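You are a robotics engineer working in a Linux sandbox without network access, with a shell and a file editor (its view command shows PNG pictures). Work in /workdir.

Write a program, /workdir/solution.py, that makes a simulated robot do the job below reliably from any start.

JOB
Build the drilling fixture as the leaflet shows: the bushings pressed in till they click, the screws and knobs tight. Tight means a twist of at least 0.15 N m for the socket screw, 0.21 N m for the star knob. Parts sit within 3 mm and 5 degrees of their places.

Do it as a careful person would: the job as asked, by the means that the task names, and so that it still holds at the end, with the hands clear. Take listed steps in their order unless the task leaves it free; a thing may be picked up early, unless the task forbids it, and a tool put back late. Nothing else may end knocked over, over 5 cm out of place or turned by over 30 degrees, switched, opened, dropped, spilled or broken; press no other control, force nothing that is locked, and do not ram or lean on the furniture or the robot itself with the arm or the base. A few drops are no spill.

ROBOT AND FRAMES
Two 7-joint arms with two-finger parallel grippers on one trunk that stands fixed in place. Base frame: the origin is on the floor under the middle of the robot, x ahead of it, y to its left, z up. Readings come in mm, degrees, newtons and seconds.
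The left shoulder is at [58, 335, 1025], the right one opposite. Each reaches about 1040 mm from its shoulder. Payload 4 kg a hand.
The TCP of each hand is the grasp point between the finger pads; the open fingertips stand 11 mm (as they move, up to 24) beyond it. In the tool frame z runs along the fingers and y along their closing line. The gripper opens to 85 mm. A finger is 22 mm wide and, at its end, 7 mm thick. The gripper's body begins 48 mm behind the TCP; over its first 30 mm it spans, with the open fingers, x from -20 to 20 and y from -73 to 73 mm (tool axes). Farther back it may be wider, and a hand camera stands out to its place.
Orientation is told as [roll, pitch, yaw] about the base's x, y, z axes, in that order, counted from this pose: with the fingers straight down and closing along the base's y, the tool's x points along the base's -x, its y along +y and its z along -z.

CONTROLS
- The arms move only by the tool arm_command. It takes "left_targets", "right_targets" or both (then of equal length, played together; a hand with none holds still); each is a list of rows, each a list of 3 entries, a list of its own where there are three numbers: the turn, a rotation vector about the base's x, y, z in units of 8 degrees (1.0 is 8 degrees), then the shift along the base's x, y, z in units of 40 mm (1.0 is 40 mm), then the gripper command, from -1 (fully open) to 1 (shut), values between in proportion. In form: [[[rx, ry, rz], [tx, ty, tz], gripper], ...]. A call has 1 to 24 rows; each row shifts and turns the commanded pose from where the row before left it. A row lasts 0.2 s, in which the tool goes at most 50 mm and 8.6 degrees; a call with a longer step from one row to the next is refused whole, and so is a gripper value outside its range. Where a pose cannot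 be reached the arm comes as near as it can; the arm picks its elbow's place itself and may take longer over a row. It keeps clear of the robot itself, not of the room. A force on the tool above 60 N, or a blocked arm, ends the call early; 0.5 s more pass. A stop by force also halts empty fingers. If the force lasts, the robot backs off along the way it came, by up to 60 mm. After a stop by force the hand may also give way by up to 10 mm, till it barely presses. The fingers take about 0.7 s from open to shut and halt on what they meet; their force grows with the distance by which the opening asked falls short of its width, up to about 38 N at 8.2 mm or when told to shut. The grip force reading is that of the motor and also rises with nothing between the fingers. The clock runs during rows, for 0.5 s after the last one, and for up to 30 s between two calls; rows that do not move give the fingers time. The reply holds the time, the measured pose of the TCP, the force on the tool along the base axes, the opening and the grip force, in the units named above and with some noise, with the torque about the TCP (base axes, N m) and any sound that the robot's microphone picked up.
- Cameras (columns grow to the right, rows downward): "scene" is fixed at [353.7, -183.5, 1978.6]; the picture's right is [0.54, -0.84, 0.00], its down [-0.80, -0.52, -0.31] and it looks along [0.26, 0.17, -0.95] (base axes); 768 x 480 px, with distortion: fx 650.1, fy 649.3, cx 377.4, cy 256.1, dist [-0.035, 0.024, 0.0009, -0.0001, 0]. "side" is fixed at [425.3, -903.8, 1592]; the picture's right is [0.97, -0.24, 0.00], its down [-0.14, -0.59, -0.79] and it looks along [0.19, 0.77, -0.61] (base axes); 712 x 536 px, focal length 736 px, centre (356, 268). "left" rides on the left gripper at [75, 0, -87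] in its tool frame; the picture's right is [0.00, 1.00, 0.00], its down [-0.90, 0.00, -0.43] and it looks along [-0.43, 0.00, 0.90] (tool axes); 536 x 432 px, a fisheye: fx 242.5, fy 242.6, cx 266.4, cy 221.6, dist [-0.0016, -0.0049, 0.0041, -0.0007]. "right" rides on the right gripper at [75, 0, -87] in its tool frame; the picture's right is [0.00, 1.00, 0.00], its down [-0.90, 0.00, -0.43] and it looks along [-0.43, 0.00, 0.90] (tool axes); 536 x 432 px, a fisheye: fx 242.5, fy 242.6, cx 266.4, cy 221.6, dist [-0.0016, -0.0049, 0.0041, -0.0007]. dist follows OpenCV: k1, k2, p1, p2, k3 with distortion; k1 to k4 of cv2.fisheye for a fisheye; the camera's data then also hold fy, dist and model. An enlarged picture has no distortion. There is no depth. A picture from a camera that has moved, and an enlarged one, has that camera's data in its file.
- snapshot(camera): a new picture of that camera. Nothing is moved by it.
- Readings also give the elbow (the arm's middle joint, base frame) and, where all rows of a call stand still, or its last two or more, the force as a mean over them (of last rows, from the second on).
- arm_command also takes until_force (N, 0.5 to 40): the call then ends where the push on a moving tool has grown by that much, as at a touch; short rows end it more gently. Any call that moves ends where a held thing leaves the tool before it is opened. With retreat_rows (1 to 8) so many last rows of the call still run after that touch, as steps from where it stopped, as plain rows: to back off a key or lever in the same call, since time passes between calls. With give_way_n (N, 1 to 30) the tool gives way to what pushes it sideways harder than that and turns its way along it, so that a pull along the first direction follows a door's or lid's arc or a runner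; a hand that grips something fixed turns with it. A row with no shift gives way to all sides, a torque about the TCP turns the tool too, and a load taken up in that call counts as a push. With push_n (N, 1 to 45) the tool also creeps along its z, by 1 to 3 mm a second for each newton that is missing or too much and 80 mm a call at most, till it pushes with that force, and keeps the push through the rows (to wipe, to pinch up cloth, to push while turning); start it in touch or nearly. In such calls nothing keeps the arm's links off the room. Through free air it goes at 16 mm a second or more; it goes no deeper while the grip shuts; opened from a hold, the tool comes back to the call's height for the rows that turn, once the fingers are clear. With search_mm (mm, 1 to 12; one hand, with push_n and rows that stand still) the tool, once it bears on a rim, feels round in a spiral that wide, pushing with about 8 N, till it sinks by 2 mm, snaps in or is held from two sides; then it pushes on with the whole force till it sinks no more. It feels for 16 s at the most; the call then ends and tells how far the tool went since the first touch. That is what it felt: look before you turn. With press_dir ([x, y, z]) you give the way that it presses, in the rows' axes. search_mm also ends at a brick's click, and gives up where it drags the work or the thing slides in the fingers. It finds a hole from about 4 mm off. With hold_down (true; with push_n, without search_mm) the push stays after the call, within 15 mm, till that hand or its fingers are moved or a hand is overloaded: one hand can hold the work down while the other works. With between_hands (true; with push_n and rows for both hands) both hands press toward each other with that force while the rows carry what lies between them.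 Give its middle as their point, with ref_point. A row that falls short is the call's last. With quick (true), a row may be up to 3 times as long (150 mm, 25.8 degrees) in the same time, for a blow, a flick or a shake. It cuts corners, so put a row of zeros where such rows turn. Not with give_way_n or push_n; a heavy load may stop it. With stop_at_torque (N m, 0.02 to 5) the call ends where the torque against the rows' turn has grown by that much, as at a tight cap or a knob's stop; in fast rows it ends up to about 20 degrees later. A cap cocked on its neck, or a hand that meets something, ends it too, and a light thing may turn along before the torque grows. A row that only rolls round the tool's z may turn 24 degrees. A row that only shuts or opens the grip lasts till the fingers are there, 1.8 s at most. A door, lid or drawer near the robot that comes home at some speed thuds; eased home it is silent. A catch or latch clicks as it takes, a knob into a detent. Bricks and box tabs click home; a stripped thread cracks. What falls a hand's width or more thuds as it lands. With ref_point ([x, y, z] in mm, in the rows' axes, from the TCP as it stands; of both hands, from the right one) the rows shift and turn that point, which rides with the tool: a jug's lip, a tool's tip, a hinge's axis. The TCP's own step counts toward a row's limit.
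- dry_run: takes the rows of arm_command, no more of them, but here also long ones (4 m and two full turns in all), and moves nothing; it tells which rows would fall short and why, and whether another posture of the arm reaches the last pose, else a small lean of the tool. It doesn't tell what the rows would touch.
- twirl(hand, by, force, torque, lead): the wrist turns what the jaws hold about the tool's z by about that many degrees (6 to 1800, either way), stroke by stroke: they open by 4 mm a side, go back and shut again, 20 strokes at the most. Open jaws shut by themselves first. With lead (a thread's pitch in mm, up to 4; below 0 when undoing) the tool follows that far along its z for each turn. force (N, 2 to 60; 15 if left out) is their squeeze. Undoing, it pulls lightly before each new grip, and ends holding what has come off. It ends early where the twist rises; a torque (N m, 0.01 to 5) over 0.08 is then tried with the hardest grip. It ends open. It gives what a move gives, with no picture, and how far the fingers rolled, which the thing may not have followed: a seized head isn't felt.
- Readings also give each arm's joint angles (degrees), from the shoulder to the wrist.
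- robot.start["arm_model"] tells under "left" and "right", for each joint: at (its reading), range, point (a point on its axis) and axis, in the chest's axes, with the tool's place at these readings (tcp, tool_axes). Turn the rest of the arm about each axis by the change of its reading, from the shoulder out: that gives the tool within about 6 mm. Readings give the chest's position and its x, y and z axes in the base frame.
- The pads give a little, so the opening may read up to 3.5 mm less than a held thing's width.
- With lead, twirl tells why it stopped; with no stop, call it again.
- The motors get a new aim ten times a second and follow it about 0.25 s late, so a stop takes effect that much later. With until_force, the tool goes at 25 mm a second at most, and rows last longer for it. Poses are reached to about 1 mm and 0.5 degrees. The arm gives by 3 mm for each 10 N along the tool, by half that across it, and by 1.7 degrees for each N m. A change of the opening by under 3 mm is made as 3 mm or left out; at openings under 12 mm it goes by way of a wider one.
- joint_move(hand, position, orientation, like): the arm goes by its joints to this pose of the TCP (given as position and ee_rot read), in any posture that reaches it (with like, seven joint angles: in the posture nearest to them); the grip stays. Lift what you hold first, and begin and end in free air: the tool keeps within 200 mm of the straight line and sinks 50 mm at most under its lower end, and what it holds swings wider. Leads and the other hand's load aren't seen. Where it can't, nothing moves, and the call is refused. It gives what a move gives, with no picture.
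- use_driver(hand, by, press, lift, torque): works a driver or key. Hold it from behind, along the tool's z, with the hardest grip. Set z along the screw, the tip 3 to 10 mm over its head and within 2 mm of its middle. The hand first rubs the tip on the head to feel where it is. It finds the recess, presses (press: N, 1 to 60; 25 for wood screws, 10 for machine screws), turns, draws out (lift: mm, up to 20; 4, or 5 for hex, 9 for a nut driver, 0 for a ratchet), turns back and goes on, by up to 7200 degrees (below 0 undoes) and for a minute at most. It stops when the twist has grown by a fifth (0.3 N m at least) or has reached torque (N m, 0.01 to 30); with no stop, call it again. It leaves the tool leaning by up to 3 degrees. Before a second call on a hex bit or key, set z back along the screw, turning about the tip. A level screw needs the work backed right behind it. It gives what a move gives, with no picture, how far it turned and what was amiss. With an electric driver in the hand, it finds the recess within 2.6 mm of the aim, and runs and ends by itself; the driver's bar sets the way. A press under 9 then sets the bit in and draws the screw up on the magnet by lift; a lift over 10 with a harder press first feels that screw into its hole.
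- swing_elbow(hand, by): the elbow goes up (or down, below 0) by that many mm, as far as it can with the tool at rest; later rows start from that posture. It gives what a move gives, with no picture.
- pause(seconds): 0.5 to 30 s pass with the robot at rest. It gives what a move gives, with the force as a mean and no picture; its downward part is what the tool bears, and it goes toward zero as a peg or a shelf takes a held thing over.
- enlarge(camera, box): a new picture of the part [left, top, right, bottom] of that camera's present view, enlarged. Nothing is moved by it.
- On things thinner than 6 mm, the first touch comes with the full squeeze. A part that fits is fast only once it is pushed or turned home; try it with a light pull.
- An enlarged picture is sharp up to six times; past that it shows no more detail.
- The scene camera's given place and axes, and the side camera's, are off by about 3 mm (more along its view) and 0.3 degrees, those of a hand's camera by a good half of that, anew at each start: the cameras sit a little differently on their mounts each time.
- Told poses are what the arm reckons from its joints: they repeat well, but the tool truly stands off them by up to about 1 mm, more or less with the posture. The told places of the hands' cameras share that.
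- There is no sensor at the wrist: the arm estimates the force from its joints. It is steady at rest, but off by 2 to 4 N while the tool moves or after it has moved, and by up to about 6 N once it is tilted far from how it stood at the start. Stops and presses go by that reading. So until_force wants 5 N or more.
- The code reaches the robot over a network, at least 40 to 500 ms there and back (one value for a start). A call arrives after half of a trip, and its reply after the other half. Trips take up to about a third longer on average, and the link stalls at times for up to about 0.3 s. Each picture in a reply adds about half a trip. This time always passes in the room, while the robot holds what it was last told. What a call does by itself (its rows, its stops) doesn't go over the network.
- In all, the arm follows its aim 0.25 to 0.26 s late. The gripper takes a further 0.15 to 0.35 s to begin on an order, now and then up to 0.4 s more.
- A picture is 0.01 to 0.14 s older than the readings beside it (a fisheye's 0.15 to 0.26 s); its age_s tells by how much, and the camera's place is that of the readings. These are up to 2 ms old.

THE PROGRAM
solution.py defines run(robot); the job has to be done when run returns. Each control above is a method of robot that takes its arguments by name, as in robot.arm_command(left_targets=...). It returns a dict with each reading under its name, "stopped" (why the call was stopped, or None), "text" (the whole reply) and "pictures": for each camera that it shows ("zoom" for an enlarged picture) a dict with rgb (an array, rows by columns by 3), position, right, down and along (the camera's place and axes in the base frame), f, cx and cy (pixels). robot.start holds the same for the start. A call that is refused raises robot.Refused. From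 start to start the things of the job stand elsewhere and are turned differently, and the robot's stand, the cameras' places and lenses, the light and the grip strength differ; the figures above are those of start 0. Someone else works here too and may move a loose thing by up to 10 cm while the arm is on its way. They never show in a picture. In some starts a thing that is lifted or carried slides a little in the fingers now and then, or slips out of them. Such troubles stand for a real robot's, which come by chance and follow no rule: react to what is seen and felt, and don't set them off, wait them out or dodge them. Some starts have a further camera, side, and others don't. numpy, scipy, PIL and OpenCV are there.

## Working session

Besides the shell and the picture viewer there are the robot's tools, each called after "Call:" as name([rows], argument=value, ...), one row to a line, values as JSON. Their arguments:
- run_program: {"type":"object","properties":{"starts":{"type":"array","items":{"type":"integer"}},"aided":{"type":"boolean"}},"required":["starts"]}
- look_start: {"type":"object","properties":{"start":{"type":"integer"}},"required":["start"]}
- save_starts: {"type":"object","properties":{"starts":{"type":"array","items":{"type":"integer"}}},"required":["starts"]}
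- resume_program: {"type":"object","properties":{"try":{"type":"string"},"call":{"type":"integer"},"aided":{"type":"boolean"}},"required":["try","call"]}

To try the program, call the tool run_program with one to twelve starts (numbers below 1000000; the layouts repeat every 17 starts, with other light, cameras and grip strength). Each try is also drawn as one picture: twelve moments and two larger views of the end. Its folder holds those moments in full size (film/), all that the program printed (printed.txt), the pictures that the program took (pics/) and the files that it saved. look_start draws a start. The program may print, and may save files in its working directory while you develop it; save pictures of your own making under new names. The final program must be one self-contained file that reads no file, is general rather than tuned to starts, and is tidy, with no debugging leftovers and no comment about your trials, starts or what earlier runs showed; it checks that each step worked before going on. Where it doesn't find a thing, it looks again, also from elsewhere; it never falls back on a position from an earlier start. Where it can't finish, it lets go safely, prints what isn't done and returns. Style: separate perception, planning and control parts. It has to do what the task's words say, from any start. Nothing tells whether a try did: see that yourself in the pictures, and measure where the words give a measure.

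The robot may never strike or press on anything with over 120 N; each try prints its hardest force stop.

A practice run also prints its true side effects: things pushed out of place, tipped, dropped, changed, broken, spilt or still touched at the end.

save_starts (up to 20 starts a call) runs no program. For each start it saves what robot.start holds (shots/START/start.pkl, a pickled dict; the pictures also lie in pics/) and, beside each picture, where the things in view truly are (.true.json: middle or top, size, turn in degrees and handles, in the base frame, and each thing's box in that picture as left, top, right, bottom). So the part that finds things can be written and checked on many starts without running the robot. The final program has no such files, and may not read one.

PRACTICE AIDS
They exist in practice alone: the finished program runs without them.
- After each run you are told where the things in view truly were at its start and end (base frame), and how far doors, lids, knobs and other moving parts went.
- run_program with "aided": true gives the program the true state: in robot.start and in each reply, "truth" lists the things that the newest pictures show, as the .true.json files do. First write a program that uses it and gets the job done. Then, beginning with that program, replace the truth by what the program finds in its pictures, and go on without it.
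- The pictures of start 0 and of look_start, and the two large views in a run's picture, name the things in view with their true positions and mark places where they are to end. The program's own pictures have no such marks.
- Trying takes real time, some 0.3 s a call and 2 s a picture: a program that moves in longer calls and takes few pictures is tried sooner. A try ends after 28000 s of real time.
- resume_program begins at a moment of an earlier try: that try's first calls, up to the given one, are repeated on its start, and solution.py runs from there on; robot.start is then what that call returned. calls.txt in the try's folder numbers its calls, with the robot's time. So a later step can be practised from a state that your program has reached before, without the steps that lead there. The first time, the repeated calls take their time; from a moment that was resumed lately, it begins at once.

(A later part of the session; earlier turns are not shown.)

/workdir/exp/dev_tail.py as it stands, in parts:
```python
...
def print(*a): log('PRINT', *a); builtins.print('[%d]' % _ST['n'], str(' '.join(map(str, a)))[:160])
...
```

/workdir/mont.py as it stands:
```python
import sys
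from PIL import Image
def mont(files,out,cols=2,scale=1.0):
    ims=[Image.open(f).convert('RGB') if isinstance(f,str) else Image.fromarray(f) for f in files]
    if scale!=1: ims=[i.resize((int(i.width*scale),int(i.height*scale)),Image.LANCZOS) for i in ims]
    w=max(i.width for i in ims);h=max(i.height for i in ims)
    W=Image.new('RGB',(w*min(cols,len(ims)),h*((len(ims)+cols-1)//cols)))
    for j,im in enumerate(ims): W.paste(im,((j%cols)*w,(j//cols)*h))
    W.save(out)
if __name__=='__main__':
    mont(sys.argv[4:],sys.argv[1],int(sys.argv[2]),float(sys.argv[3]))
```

Call:
run_program(starts=[302,303,304,305,306,307,308])

```text
start 302: the program ran to its end; ended at 2473 s after 1170 calls; force stops 0; side effects: none; picture: runs/028_start302/film.png
truly, at the start (base frame, mm): bushing bridge middle [656.0, 355.0, 753.0], turned 90.0 degrees; fixture fence middle [658.0, 207.0, 767.0], turned -3.0 degrees; stop pin middle [747.0, -245.0, 773.0], turned -90.0 degrees; socket screw middle [581.0, -129.0, 754.0], turned 118.0 degrees; socket screw middle [574.0, -312.0, 754.0], turned -127.0 degrees; star knob middle [788.0, 327.0, 753.0], turned 119.0 degrees; star knob middle [851.0, 37.0, 762.0], turned -34.0 degrees; red drill bushing middle [705.0, -245.0, 770.0], turned -90.0 degrees; yellow drill bushing middle [610.0, -245.0, 770.0], turned -90.0 degrees; green drill bushing middle [657.0, -245.0, 770.0], turned -90.0 degrees; t-handle hex key middle [760.0, -335.0, 812.0], turned -90.0 degrees; fixture parts board middle [715.0, -50.0, 769.0], turned -90.0 degrees; drilling fixture base middle [725.0, -50.0, 777.0], turned -90.0 degrees
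truly, at the end (base frame, mm): bushing bridge middle [705.0, -49.0, 796.0], turned -90.0 degrees; fixture fence middle [776.0, -49.0, 778.0], turned -90.0 degrees; stop pin middle [669.0, -94.0, 769.0], turned -43.0 degrees; socket screw middle [705.0, -129.0, 794.0], turned -160.0 degrees; socket screw middle [706.0, 31.0, 794.0], turned -143.0 degrees; star knob middle [776.0, 20.0, 802.0], turned 45.0 degrees; star knob middle [775.0, -120.0, 802.0], turned -121.0 degrees; red drill bushing middle [706.0, -11.0, 802.0], turned -50.0 degrees; yellow drill bushing middle [705.0, -49.0, 802.0], turned -73.0 degrees; green drill bushing middle [705.0, -87.0, 802.0], turned -57.0 degrees; hinge box middle [610.0, -685.0, 748.0], turned -6.0 degrees
Setback: the bridge is no longer where it was.
The left screw bears 0.28 N m.
The right screw bears 0.29 N m.
The left knob bears 0.52 N m.
The right knob bears 0.32 N m.
The drilling fixture is built.

start 303: the program ran to its end; ended at 2675 s after 1361 calls; force stops 0; side effects: none; picture: runs/028_start303/film.png
truly, at the start (base frame, mm): bushing bridge middle [717.0, 464.0, 752.0], turned 152.0 degrees; fixture fence middle [715.0, 232.0, 767.0], turned 0.0 degrees; stop pin middle [747.0, -145.0, 773.0], turned -90.0 degrees; socket screw middle [718.0, -109.0, 754.0], turned -87.0 degrees; socket screw middle [851.0, -57.0, 754.0], turned -178.0 degrees; star knob middle [507.0, 70.0, 756.0], turned -87.0 degrees; star knob middle [581.0, 148.0, 762.0], turned -117.0 degrees; red drill bushing middle [705.0, -145.0, 770.0], turned -90.0 degrees; yellow drill bushing middle [610.0, -145.0, 770.0], turned -90.0 degrees; green drill bushing middle [657.0, -145.0, 770.0], turned -90.0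 degrees; drilling fixture base middle [725.0, 50.0, 777.0], turned -90.0 degrees; fixture parts board middle [715.0, 50.0, 769.0], turned -90.0 degrees; t-handle hex key middle [760.0, -235.0, 812.0], turned -90.0 degrees
truly, at the end (base frame, mm): bushing bridge middle [704.0, 50.0, 796.0], turned -90.0 degrees; fixture fence middle [774.0, 49.0, 778.0], turned -90.0 degrees; stop pin middle [668.0, 5.0, 769.0], turned -27.0 degrees; socket screw middle [705.0, -30.0, 794.0], turned -139.0 degrees; socket screw middle [704.0, 130.0, 794.0], turned -177.0 degrees; star knob middle [775.0, -20.0, 802.0], turned 46.0 degrees; star knob middle [774.0, 120.0, 802.0], turned -123.0 degrees; red drill bushing middle [704.0, 88.0, 802.0], turned -18.0 degrees; yellow drill bushing middle [704.0, 50.0, 802.0], turned -42.0 degrees; green drill bushing middle [704.0, 12.0, 802.0], turned -56.0 degrees; hinge box middle [610.0, -585.0, 748.0], turned -6.0 degrees
Setback: the socket screw is not between the fingers.
The left screw bears 0.18 N m.
The right screw bears 0.21 N m.
Setback: the fence is not between the fingers.
The left knob bears 0.45 N m.
The right knob bears 0.37 N m.
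The drilling fixture is built.

start 304: the program ran to its end; ended at 2523 s after 1331 calls; force stops 0; side effects: none; picture: runs/028_start304/film.png
truly, at the start (base frame, mm): bushing bridge middle [835.0, 281.0, 754.0], turned 113.0 degrees; fixture fence middle [715.0, 82.0, 767.0], turned 0.0 degrees; stop pin middle [747.0, -295.0, 773.0], turned -90.0 degrees; socket screw middle [856.0, -315.0, 754.0], turned 50.0 degrees; socket screw middle [655.0, -383.0, 754.0], turned -63.0 degrees; star knob middle [598.0, 242.0, 762.0], turned -35.0 degrees; star knob middle [591.0, 306.0, 753.0], turned 14.0 degrees; red drill bushing middle [705.0, -295.0, 770.0], turned -90.0 degrees; yellow drill bushing middle [610.0, -295.0, 770.0], turned -90.0 degrees; green drill bushing middle [657.0, -295.0, 770.0], turned -90.0 degrees; hinge box middle [610.0, -735.0, 748.0], turned -6.0 degrees; drilling fixture base middle [725.0, -100.0, 777.0], turned -90.0 degrees; fixture parts board middle [715.0, -100.0, 769.0], turned -90.0 degrees; shelf pin box middle [715.0, -740.0, 749.0], turned 5.0 degrees
truly, at the end (base frame, mm): bushing bridge middle [705.0, -99.0, 796.0], turned -90.0 degrees; fixture fence middle [776.0, -99.0, 778.0], turned -90.0 degrees; stop pin middle [669.0, -145.0, 769.0], turned -41.0 degrees; socket screw middle [705.0, -19.0, 794.0], turned 60.0 degrees; socket screw middle [706.0, -179.0, 794.0], turned -144.0 degrees; star knob middle [776.0, -169.0, 802.0], turned -59.0 degrees; star knob middle [775.0, -29.0, 802.0], turned -45.0 degrees; red drill bushing middle [705.0, -61.0, 802.0], turned -49.0 degrees; yellow drill bushing middle [705.0, -99.0, 802.0], turned -59.0 degrees; green drill bushing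 middle [705.0, -137.0, 802.0], turned -64.0 degrees
Setback: the bridge is not between the fingers.
Setback: the fingers missed the socket screw.
Setback: the socket screw is not between the fingers.
The left screw bears 0.19 N m.
The right screw bears 0.22 N m.
The left knob bears 0.26 N m.
The right knob bears 0.65 N m.
The drilling fixture is built.

start 305: the program ran to its end; ended at 3180 s after 1359 calls; force stops 0; side effects: none; picture: runs/028_start305/film.png
truly, at the start (base frame, mm): bushing bridge middle [715.0, 150.0, 763.0], turned 0.0 degrees; fixture fence middle [748.0, 293.0, 751.0], turned -174.0 degrees; stop pin middle [747.0, -295.0, 773.0], turned -90.0 degrees; socket screw middle [855.0, -341.0, 754.0], turned -126.0 degrees; socket screw middle [622.0, -374.0, 754.0], turned 102.0 degrees; star knob middle [572.0, -45.0, 762.0], turned 111.0 degrees; star knob middle [593.0, 204.0, 762.0], turned -1.0 degrees; red drill bushing middle [705.0, -295.0, 770.0], turned -90.0 degrees; yellow drill bushing middle [610.0, -295.0, 770.0], turned -90.0 degrees; green drill bushing middle [657.0, -295.0, 770.0], turned -90.0 degrees; t-handle hex key middle [760.0, -385.0, 812.0], turned -90.0 degrees; fixture parts board middle [715.0, -100.0, 769.0], turned -90.0 degrees; hinge box middle [610.0, -735.0, 748.0], turned -6.0 degrees
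truly, at the end (base frame, mm): bushing bridge middle [708.0, -98.0, 796.0], turned -90.0 degrees; fixture fence middle [778.0, -98.0, 778.0], turned 90.0 degrees; stop pin middle [672.0, -143.0, 769.0], turned -40.0 degrees; socket screw middle [707.0, -18.0, 794.0], turned 118.0 degrees; socket screw middle [708.0, -178.0, 794.0], turned -103.0 degrees; star knob middle [778.0, -168.0, 802.0], turned 90.0 degrees; star knob middle [778.0, -28.0, 802.0], turned -104.0 degrees; red drill bushing middle [708.0, -60.0, 802.0], turned 32.0 degrees; yellow drill bushing middle [708.0, -98.0, 802.0], turned -56.0 degrees; green drill bushing middle [708.0, -136.0, 802.0], turned -41.0 degrees
The left screw bears 0.22 N m.
The right screw bears 0.23 N m.
Setback: the red bushing is not between the fingers.
Setback: the star knob is not between the fingers.
The left knob bears 0.37 N m.
The right knob bears 0.55 N m.
The drilling fixture is built.

start 306: the program ran to its end; ended at 2545 s after 1306 calls; force stops 0; side effects: none; picture: runs/028_start306/film.png
truly, at the start (base frame, mm): bushing bridge middle [549.0, 48.0, 756.0], turned 86.0 degrees; fixture fence middle [622.0, 346.0, 757.0], turned 106.0 degrees; stop pin middle [747.0, -245.0, 773.0], turned -90.0 degrees; socket screw middle [617.0, -113.0, 754.0], turned -148.0 degrees; socket screw middle [891.0, -53.0, 745.0], turned -162.0 degrees; star knob middle [851.0, 196.0, 762.0], turned 81.0 degrees; star knob middle [720.0, 246.0, 762.0], turned -137.0 degrees; red drill bushing middle [705.0, -245.0, 770.0], turned -90.0 degrees; yellow drill bushing middle [610.0, -245.0, 770.0], turned -90.0 degrees; green drill bushing middle [657.0, -245.0, 770.0], turned -90.0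 degrees; t-handle hex key middle [760.0, -335.0, 812.0], turned -90.0 degrees
truly, at the end (base frame, mm): bushing bridge middle [704.0, -47.0, 796.0], turned -90.0 degrees; fixture fence middle [775.0, -48.0, 778.0], turned 90.0 degrees; stop pin middle [669.0, -92.0, 769.0], turned -38.0 degrees; socket screw middle [704.0, -127.0, 794.0], turned 115.0 degrees; socket screw middle [704.0, 33.0, 794.0], turned 123.0 degrees; star knob middle [774.0, -117.0, 802.0], turned 0.0 degrees; star knob middle [774.0, 23.0, 802.0], turned 168.0 degrees; red drill bushing middle [704.0, -9.0, 802.0], turned -41.0 degrees; yellow drill bushing middle [704.0, -47.0, 802.0], turned -72.0 degrees; green drill bushing middle [704.0, -85.0, 802.0], turned -51.0 degrees; hinge box middle [610.0, -685.0, 748.0], turned -6.0 degrees
The left screw bears 0.21 N m.
The right screw bears 0.23 N m.
The left knob bears 0.47 N m.
The right knob bears 0.37 N m.
The drilling fixture is built.

start 307: the program ran to its end; ended at 2835 s after 1658 calls; force stops 0; side effects: none; picture: runs/028_start307/film.png
truly, at the start (base frame, mm): bushing bridge middle [838.0, 223.0, 754.0], turned 142.0 degrees; fixture fence middle [677.0, 233.0, 758.0], turned -73.0 degrees; stop pin middle [747.0, -345.0, 773.0], turned -90.0 degrees; socket screw middle [695.0, -402.0, 754.0], turned -178.0 degrees; socket screw middle [540.0, -318.0, 751.0], turned -171.0 degrees; star knob middle [560.0, 12.0, 762.0], turned 98.0 degrees; star knob middle [614.0, -128.0, 762.0], turned 102.0 degrees; red drill bushing middle [705.0, -345.0, 770.0], turned -90.0 degrees; yellow drill bushing middle [610.0, -345.0, 770.0], turned -90.0 degrees; green drill bushing middle [657.0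, -345.0, 770.0], turned -90.0 degrees; t-handle hex key middle [760.0, -435.0, 812.0], turned -90.0 degrees; drilling fixture base middle [725.0, -150.0, 777.0], turned -90.0 degrees; fixture parts board middle [715.0, -150.0, 769.0], turned -90.0 degrees
truly, at the end (base frame, mm): bushing bridge middle [705.0, -150.0, 796.0], turned -90.0 degrees; fixture fence middle [776.0, -150.0, 778.0], turned -90.0 degrees; stop pin middle [670.0, -195.0, 769.0], turned -41.0 degrees; socket screw middle [706.0, -70.0, 794.0], turned -150.0 degrees; socket screw middle [706.0, -230.0, 794.0], turned -164.0 degrees; star knob middle [776.0, -80.0, 802.0], turned 32.0 degrees; star knob middle [776.0, -220.0, 802.0], turned 89.0 degrees; red drill bushing middle [705.0, -112.0, 802.0], turned -63.0 degrees; yellow drill bushing middle [705.0, -150.0, 802.0], turned -75.0 degrees; green drill bushing middle [706.0, -188.0, 802.0], turned -89.0 degrees
The left screw bears 0.21 N m.
The right screw bears 0.19 N m.
Setback: the fence does not keep still in the fingers.
Setback: the fence does not keep still in the fingers.
The left knob bears 0.33 N m.
The right knob bears 0.40 N m.
The drilling fixture is built.

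start 308: the program ran to its end; ended at 2397 s after 1091 calls; force stops 0; side effects: none; picture: runs/028_start308/film.png
truly, at the start (base frame, mm): bushing bridge middle [613.0, 281.0, 754.0], turned -140.0 degrees; fixture fence middle [715.0, 82.0, 767.0], turned 0.0 degrees; stop pin middle [747.0, -295.0, 773.0], turned -90.0 degrees; socket screw middle [618.0, -388.0, 754.0], turned -165.0 degrees; socket screw middle [619.0, -168.0, 754.0], turned 144.0 degrees; star knob middle [555.0, 23.0, 762.0], turned -76.0 degrees; star knob middle [793.0, 246.0, 762.0], turned -56.0 degrees; red drill bushing middle [705.0, -295.0, 770.0], turned -90.0 degrees; yellow drill bushing middle [610.0, -295.0, 770.0], turned -90.0 degrees; green drill bushing middle [657.0, -295.0, 770.0], turned -90.0 degrees; t-handle hex key middle [760.0, -385.0, 812.0], turned -90.0 degrees; fixture parts board middle [715.0, -100.0, 769.0], turned -90.0 degrees; drilling fixture base middle [725.0, -100.0, 777.0], turned -90.0 degrees
truly, at the end (base frame, mm): bushing bridge middle [706.0, -99.0, 796.0], turned -90.0 degrees; fixture fence middle [776.0, -99.0, 778.0], turned -90.0 degrees; stop pin middle [670.0, -144.0, 769.0], turned -42.0 degrees; socket screw middle [706.0, -179.0, 794.0], turned -138.0 degrees; socket screw middle [706.0, -19.0, 794.0], turned -79.0 degrees; star knob middle [776.0, -169.0, 802.0], turned -165.0 degrees; star knob middle [776.0, -29.0, 802.0], turned -91.0 degrees; red drill bushing middle [706.0, -61.0, 802.0], turned -48.0 degrees; yellow drill bushing middle [706.0, -99.0, 802.0], turned -64.0 degrees; green drill bushing middle [706.0, -137.0, 802.0], turned -43.0 degrees
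The left screw bears 0.18 N m.
The right screw bears 0.19 N m.
The left knob bears 0.41 N m.
The right knob bears 0.50 N m.
The drilling fixture is built.
```

View /workdir/runs/028_start306/film.png

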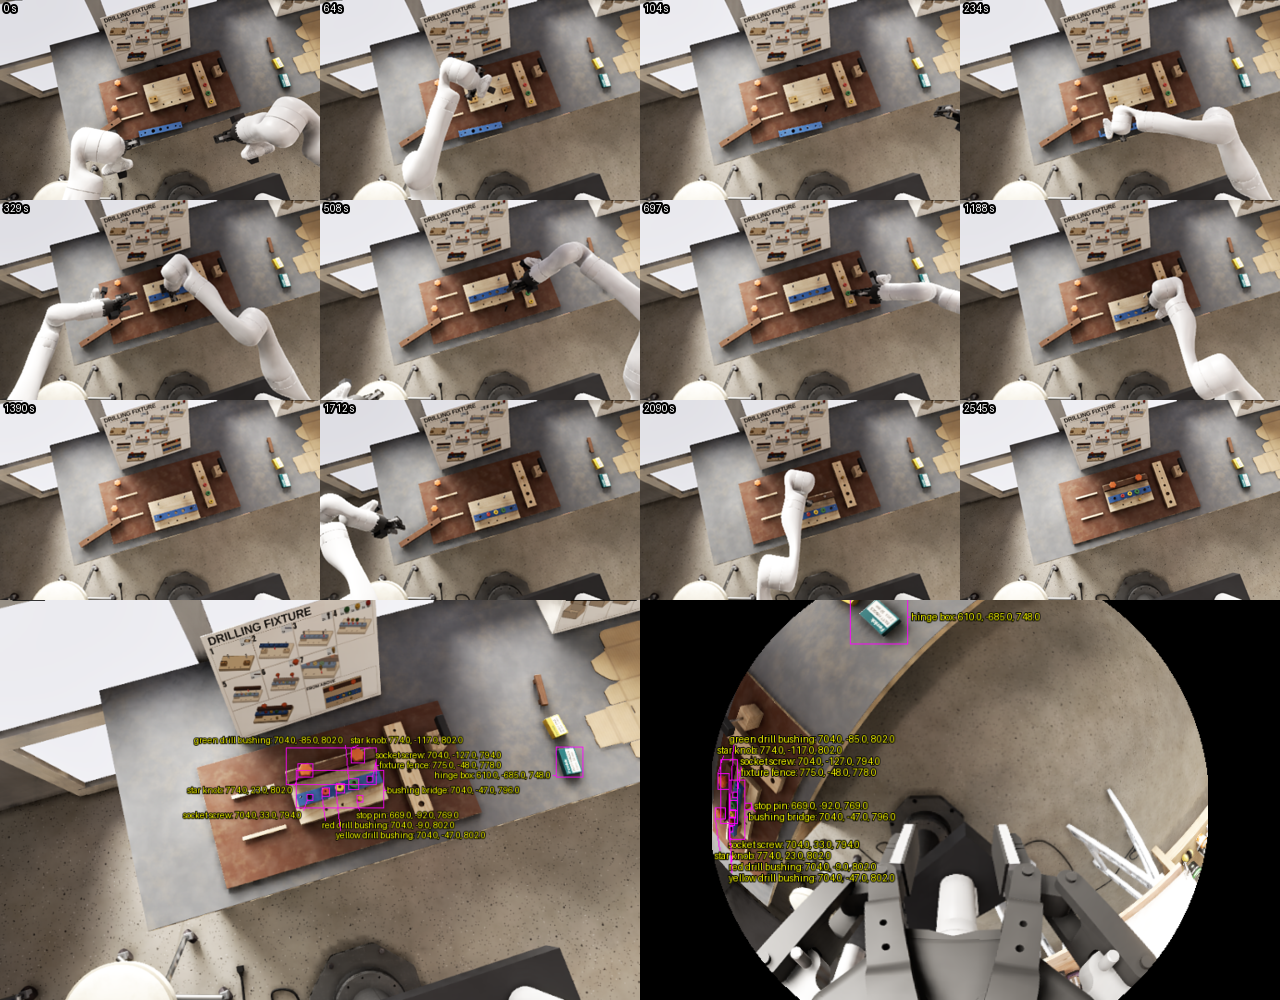

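```bash
cd /workdir; cmp solution.py /tmp/sol_027.py && echo same; ls pics | head -50; ls runs | head -8; find runs -name "*zoom*.png" | head -20
```

```text
same
a.png
b.png
m0.png
m1.png
m2.png
002_start0
003_start4
004_start4
005_start4
006_start4
007_start4
008_start4
009_start0
runs/018_start31/pics/122_zoom.png
runs/018_start31/pics/693_zoom.png
runs/018_start31/pics/252_zoom.png
runs/018_start31/pics/651_zoom.png
runs/018_start31/pics/075_zoom.png
runs/018_start31/pics/130_zoom.png
runs/018_start31/pics/021_zoom.png
runs/018_start31/pics/822_zoom.png
runs/018_start31/pics/184_zoom.png
runs/018_start31/pics/212_zoom.png
runs/018_start31/pics/977_zoom.png
runs/018_start31/pics/1049_zoom.png
runs/018_start31/pics/190_zoom.png
runs/018_start31/pics/485_zoom.png
runs/018_start31/pics/989_zoom.png
runs/018_start31/pics/285_zoom.png
runs/018_start31/pics/669_zoom.png
runs/018_start31/pics/965_zoom.png
runs/018_start31/pics/080_zoom.png
runs/018_start31/pics/1042_zoom.png
```

```bash
cd /workdir; ls runs/002_start0/pics runs/003_start4/pics | head -80
```

```text
runs/002_start0/pics:
000_left.json
000_left.png
000_right.json
000_right.png
000_scene.json
000_scene.png
000_side.json
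000_side.png
001_zoom.json
001_zoom.png
002_zoom.json
002_zoom.png
003_zoom.json
003_zoom.png
004_zoom.json
004_zoom.png
005_zoom.json
005_zoom.png
006_zoom.json
006_zoom.png
007_zoom.json
007_zoom.png
008_zoom.json
008_zoom.png
009_zoom.json
009_zoom.png
010_zoom.json
010_zoom.png
011_zoom.json
011_zoom.png

runs/003_start4/pics:
000_left.json
000_left.png
000_right.json
000_right.png
000_scene.json
000_scene.png
000_side.json
000_side.png
006_left.json
006_left.png
007_zoom.json
007_zoom.png
012_left.json
012_left.png
013_zoom.json
013_zoom.png
018_left.json
018_left.png
019_zoom.json
019_zoom.png
024_left.json
024_left.png
025_zoom.json
025_zoom.png
028_zoom.json
028_zoom.png
031_zoom.json
031_zoom.png
033_zoom.json
033_zoom.png
035_zoom.json
035_zoom.png
038_zoom.json
038_zoom.png
040_zoom.json
040_zoom.png
042_zoom.json
042_zoom.png
044_zoom.json
044_zoom.png
047_zoom.json
047_zoom.png
049_zoom.json
049_zoom.png
052_zoom.json
052_zoom.png
055_zoom.json
```

```bash
cd /workdir; python3 mont.py pics/a.png 2 1.0 runs/003_start4/pics/007_zoom.png runs/003_start4/pics/013_zoom.png runs/003_start4/pics/019_zoom.png runs/003_start4/pics/025_zoom.png; python3 -c "
from PIL import Image
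print(Image.open('/workdir/pics/a.png').size)"
```

```text
(1072, 1072)
```

View /workdir/pics/a.png

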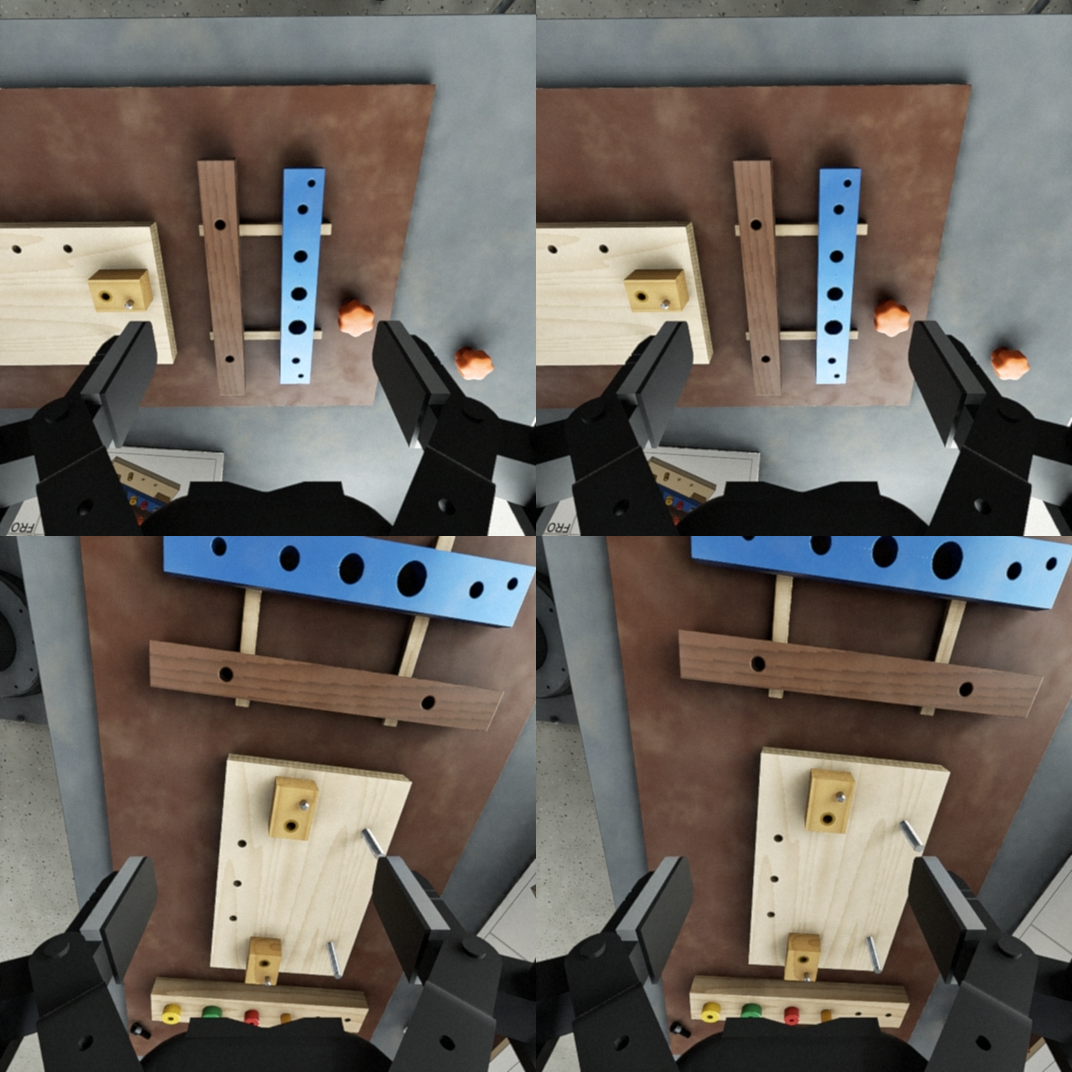

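```bash
cd /workdir; python3 mont.py pics/a.png 2 1.0 runs/002_start0/pics/001_zoom.png runs/002_start0/pics/002_zoom.png runs/002_start0/pics/003_zoom.png runs/002_start0/pics/004_zoom.png
```

```text
(no output)
```

View /workdir/pics/a.png

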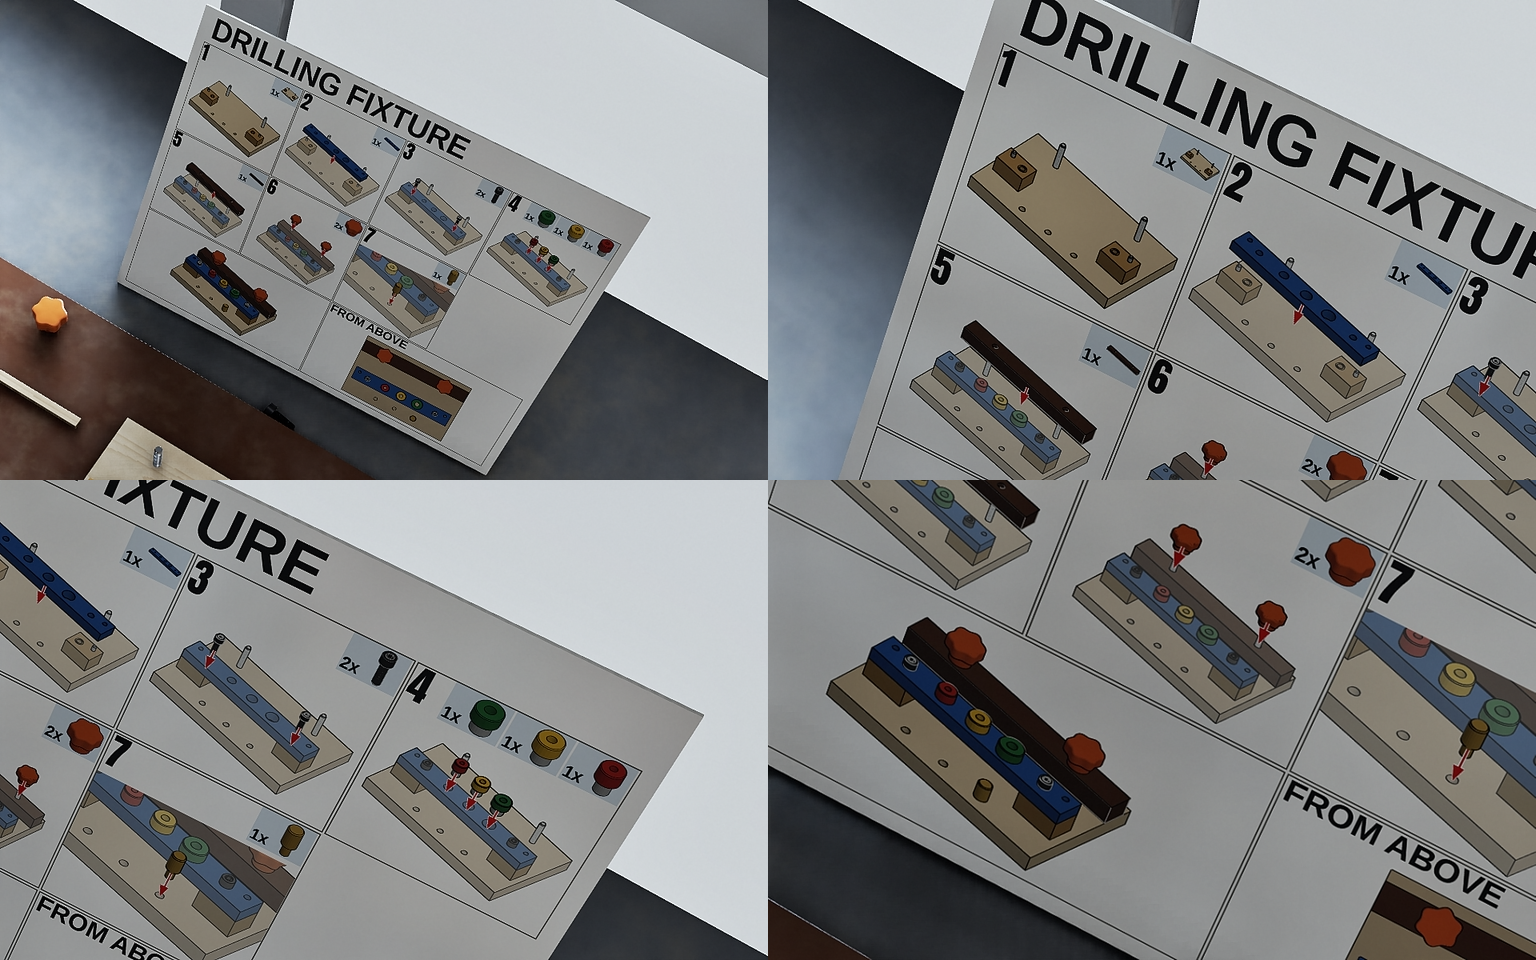

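Call:
run_program(starts=[309,310,311])

```text
start 309: the program ran to its end; ended at 2592 s after 1210 calls; force stops 0; side effects: none; picture: runs/029_start309/film.png
truly, at the start (base frame, mm): bushing bridge middle [582.0, -65.0, 756.0], turned 99.0 degrees; fixture fence middle [772.0, 73.0, 767.0], turned 167.0 degrees; stop pin middle [747.0, -295.0, 773.0], turned -90.0 degrees; socket screw middle [896.0, -344.0, 745.0], turned -8.0 degrees; socket screw middle [568.0, -307.0, 754.0], turned -180.0 degrees; star knob middle [746.0, 287.0, 753.0], turned 159.0 degrees; star knob middle [668.0, 205.0, 762.0], turned 3.0 degrees; red drill bushing middle [705.0, -295.0, 770.0], turned -90.0 degrees; yellow drill bushing middle [610.0, -295.0, 770.0], turned -90.0 degrees; green drill bushing middle [657.0, -295.0, 770.0], turned -90.0 degrees; t-handle hex key middle [760.0, -385.0, 812.0], turned -90.0 degrees; fixture parts board middle [715.0, -100.0, 769.0], turned -90.0 degrees; drilling fixture base middle [725.0, -100.0, 777.0], turned -90.0 degrees
truly, at the end (base frame, mm): bushing bridge middle [706.0, -100.0, 796.0], turned -90.0 degrees; fixture fence middle [776.0, -100.0, 778.0], turned 90.0 degrees; stop pin middle [670.0, -144.0, 769.0], turned -39.0 degrees; socket screw middle [705.0, -179.0, 794.0], turned 175.0 degrees; socket screw middle [707.0, -19.0, 794.0], turned 124.0 degrees; star knob middle [776.0, -30.0, 802.0], turned 74.0 degrees; star knob middle [775.0, -170.0, 802.0], turned -93.0 degrees; red drill bushing middle [706.0, -62.0, 802.0], turned -43.0 degrees; yellow drill bushing middle [706.0, -100.0, 802.0], turned -63.0 degrees; green drill bushing middle [705.0, -138.0, 802.0], turned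 -47.0 degrees
The left screw bears 0.20 N m.
The right screw bears 0.18 N m.
Setback: the star knob is no longer where it was.
The left knob bears 0.43 N m.
The right knob bears 0.54 N m.
The drilling fixture is built.

start 310: the program ran to its end; ended at 2462 s after 1252 calls; force stops 0; side effects: none; picture: runs/029_start310/film.png
truly, at the start (base frame, mm): bushing bridge middle [715.0, 100.0, 763.0], turned 0.0 degrees; fixture fence middle [715.0, 32.0, 767.0], turned 0.0 degrees; stop pin middle [747.0, -345.0, 773.0], turned -90.0 degrees; socket screw middle [565.0, -429.0, 754.0], turned -122.0 degrees; socket screw middle [698.0, -420.0, 754.0], turned -67.0 degrees; star knob middle [745.0, 157.0, 762.0], turned -27.0 degrees; star knob middle [814.0, 299.0, 753.0], turned -121.0 degrees; red drill bushing middle [705.0, -345.0, 770.0], turned -90.0 degrees; yellow drill bushing middle [610.0, -345.0, 770.0], turned -90.0 degrees; green drill bushing middle [657.0, -345.0, 770.0], turned -90.0 degrees; t-handle hex key middle [760.0, -435.0, 812.0], turned -90.0 degrees; drilling fixture base middle [725.0, -150.0, 777.0], turned -90.0 degrees; fixture parts board middle [715.0, -150.0, 769.0], turned -90.0 degrees
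truly, at the end (base frame, mm): bushing bridge middle [706.0, -149.0, 796.0], turned -90.0 degrees; fixture fence middle [777.0, -150.0, 778.0], turned 90.0 degrees; stop pin middle [671.0, -194.0, 769.0], turned -40.0 degrees; socket screw middle [706.0, -229.0, 794.0], turned -148.0 degrees; socket screw middle [707.0, -69.0, 794.0], turned -138.0 degrees; star knob middle [776.0, -219.0, 802.0], turned -61.0 degrees; star knob middle [777.0, -79.0, 802.0], turned -164.0 degrees; red drill bushing middle [707.0, -111.0, 802.0], turned -62.0 degrees; yellow drill bushing middle [706.0, -149.0, 802.0], turned -78.0 degrees; green drill bushing middle [706.0, -187.0, 802.0], turned -56.0 degrees
Setback: the fingers missed the socket screw.
Setback: the socket screw is not between the fingers.
The left screw bears 0.23 N m.
The right screw bears 0.21 N m.
The left knob bears 0.31 N m.
The right knob bears 0.45 N m.
The drilling fixture is built.

start 311: the program ran to its end; ended at 2596 s after 1155 calls; force stops 0; side effects: none; picture: runs/029_start311/film.png
truly, at the start (base frame, mm): bushing bridge middle [822.0, 338.0, 747.0], turned 6.0 degrees; fixture fence middle [696.0, 119.0, 767.0], turned 169.0 degrees; stop pin middle [747.0, -245.0, 773.0], turned -90.0 degrees; socket screw middle [618.0, -319.0, 754.0], turned -143.0 degrees; socket screw middle [537.0, -166.0, 745.0], turned -21.0 degrees; star knob middle [850.0, 59.0, 762.0], turned 17.0 degrees; star knob middle [602.0, 363.0, 753.0], turned -113.0 degrees; red drill bushing middle [705.0, -245.0, 770.0], turned -90.0 degrees; yellow drill bushing middle [610.0, -245.0, 770.0], turned -90.0 degrees; green drill bushing middle [657.0, -245.0, 770.0], turned -90.0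 degrees; t-handle hex key middle [760.0, -335.0, 812.0], turned -90.0 degrees; fixture parts board middle [715.0, -50.0, 769.0], turned -90.0 degrees; drilling fixture base middle [725.0, -50.0, 777.0], turned -90.0 degrees
truly, at the end (base frame, mm): bushing bridge middle [707.0, -49.0, 796.0], turned -90.0 degrees; fixture fence middle [777.0, -49.0, 778.0], turned 90.0 degrees; stop pin middle [671.0, -94.0, 769.0], turned -41.0 degrees; socket screw middle [707.0, -129.0, 794.0], turned 108.0 degrees; socket screw middle [707.0, 31.0, 794.0], turned 90.0 degrees; star knob middle [777.0, -118.0, 802.0], turned -58.0 degrees; star knob middle [777.0, 22.0, 802.0], turned -132.0 degrees; red drill bushing middle [707.0, -11.0, 802.0], turned -48.0 degrees; yellow drill bushing middle [707.0, -49.0, 802.0], turned -71.0 degrees; green drill bushing middle [707.0, -87.0, 802.0], turned -56.0 degrees; hinge box middle [610.0, -685.0, 748.0], turned -6.0 degrees
The left screw bears 0.25 N m.
The right screw bears 0.24 N m.
The left knob bears 0.52 N m.
The right knob bears 0.58 N m.
The drilling fixture is built.
```

```bash
cd /workdir; cmp solution.py /tmp/sol_027.py && echo same
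for d in runs/027_start* runs/028_start* runs/029_start*; do echo "$(basename $d): built=$(grep -c 'is built' $d/printed.txt) | $(grep Setback $d/printed.txt | sed 's/Setback: //' | tr '\n' ' ')"; done
echo; cat runs/02[789]_start*/printed.txt | grep Setback | sort | uniq -c
echo screws; cat runs/02[789]_start*/printed.txt | grep "screw bears" | awk '{print $5}' | sort -n | sed -n '1p;$p'
echo knobs; cat runs/02[789]_start*/printed.txt | grep "knob bears" | awk '{print $5}' | sort -n | sed -n '1p;$p'
grep -n -E "open\(|pickle|truth|imwrite|\.save\(" solution.py; grep -n -E "snap\b|heard|click" solution.py
```

```text
same
027_start300: built=1 | the socket screw is not between the fingers. the fingers cannot get at the bridge. the socket screw is not between the fingers. 
027_start301: built=1 | 
027_start312: built=1 | the fingers cannot get at the socket screw. the star knob is no longer where it was. 
027_start313: built=1 | the fingers cannot get at the fence. 
027_start314: built=1 | 
027_start315: built=1 | 
027_start316: built=1 | the bridge is not between the fingers. 
028_start302: built=1 | the bridge is no longer where it was. 
028_start303: built=1 | the socket screw is not between the fingers. the fence is not between the fingers. 
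028_start304: built=1 | the bridge is not between the fingers. the fingers missed the socket screw. the socket screw is not between the fingers. 
028_start305: built=1 | the red bushing is not between the fingers. the star knob is not between the fingers. 
028_start306: built=1 | 
028_start307: built=1 | the fence does not keep still in the fingers. the fence does not keep still in the fingers. 
028_start308: built=1 | 
029_start309: built=1 | the star knob is no longer where it was. 
029_start310: built=1 | the fingers missed the socket screw. the socket screw is not between the fingers. 
029_start311: built=1 | 

      1 Setback: the bridge is no longer where it was.
      2 Setback: the bridge is not between the fingers.
      2 Setback: the fence does not keep still in the fingers.
      1 Setback: the fence is not between the fingers.
      1 Setback: the fingers cannot get at the bridge.
      1 Setback: the fingers cannot get at the fence.
      1 Setback: the fingers cannot get at the socket screw.
      2 Setback: the fingers missed the socket screw.
      1 Setback: the red bushing is not between the fingers.
      5 Setback: the socket screw is not between the fingers.
      2 Setback: the star knob is no longer where it was.
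      1 Setback: the star knob is not between the fingers.
screws
0.17
0.29
knobs
0.26
0.65
1405:    """The robot's controls, its latest readings and the count of clicks that it has heard."""
1408:        self.robot, self.readings, self.clicks = robot, robot.start, 0
1421:        self.clicks += any(sound in str(reply.get("heard")) for sound in ("snap", "click"))
2208:        """Presses a bushing till it clicks, or the pin till it is down; tells whether it is home."""
2218:        clicks = self.rig.clicks
2221:            if self.rig.clicks == clicks:
2224:            if self.rig.clicks == clicks and hand.reading("contact_force")[2] < 53:
2227:        if self.rig.clicks > clicks or seat.kind is PIN:
2230:            raise Setback(f"the {seat.name} has not clicked")
```

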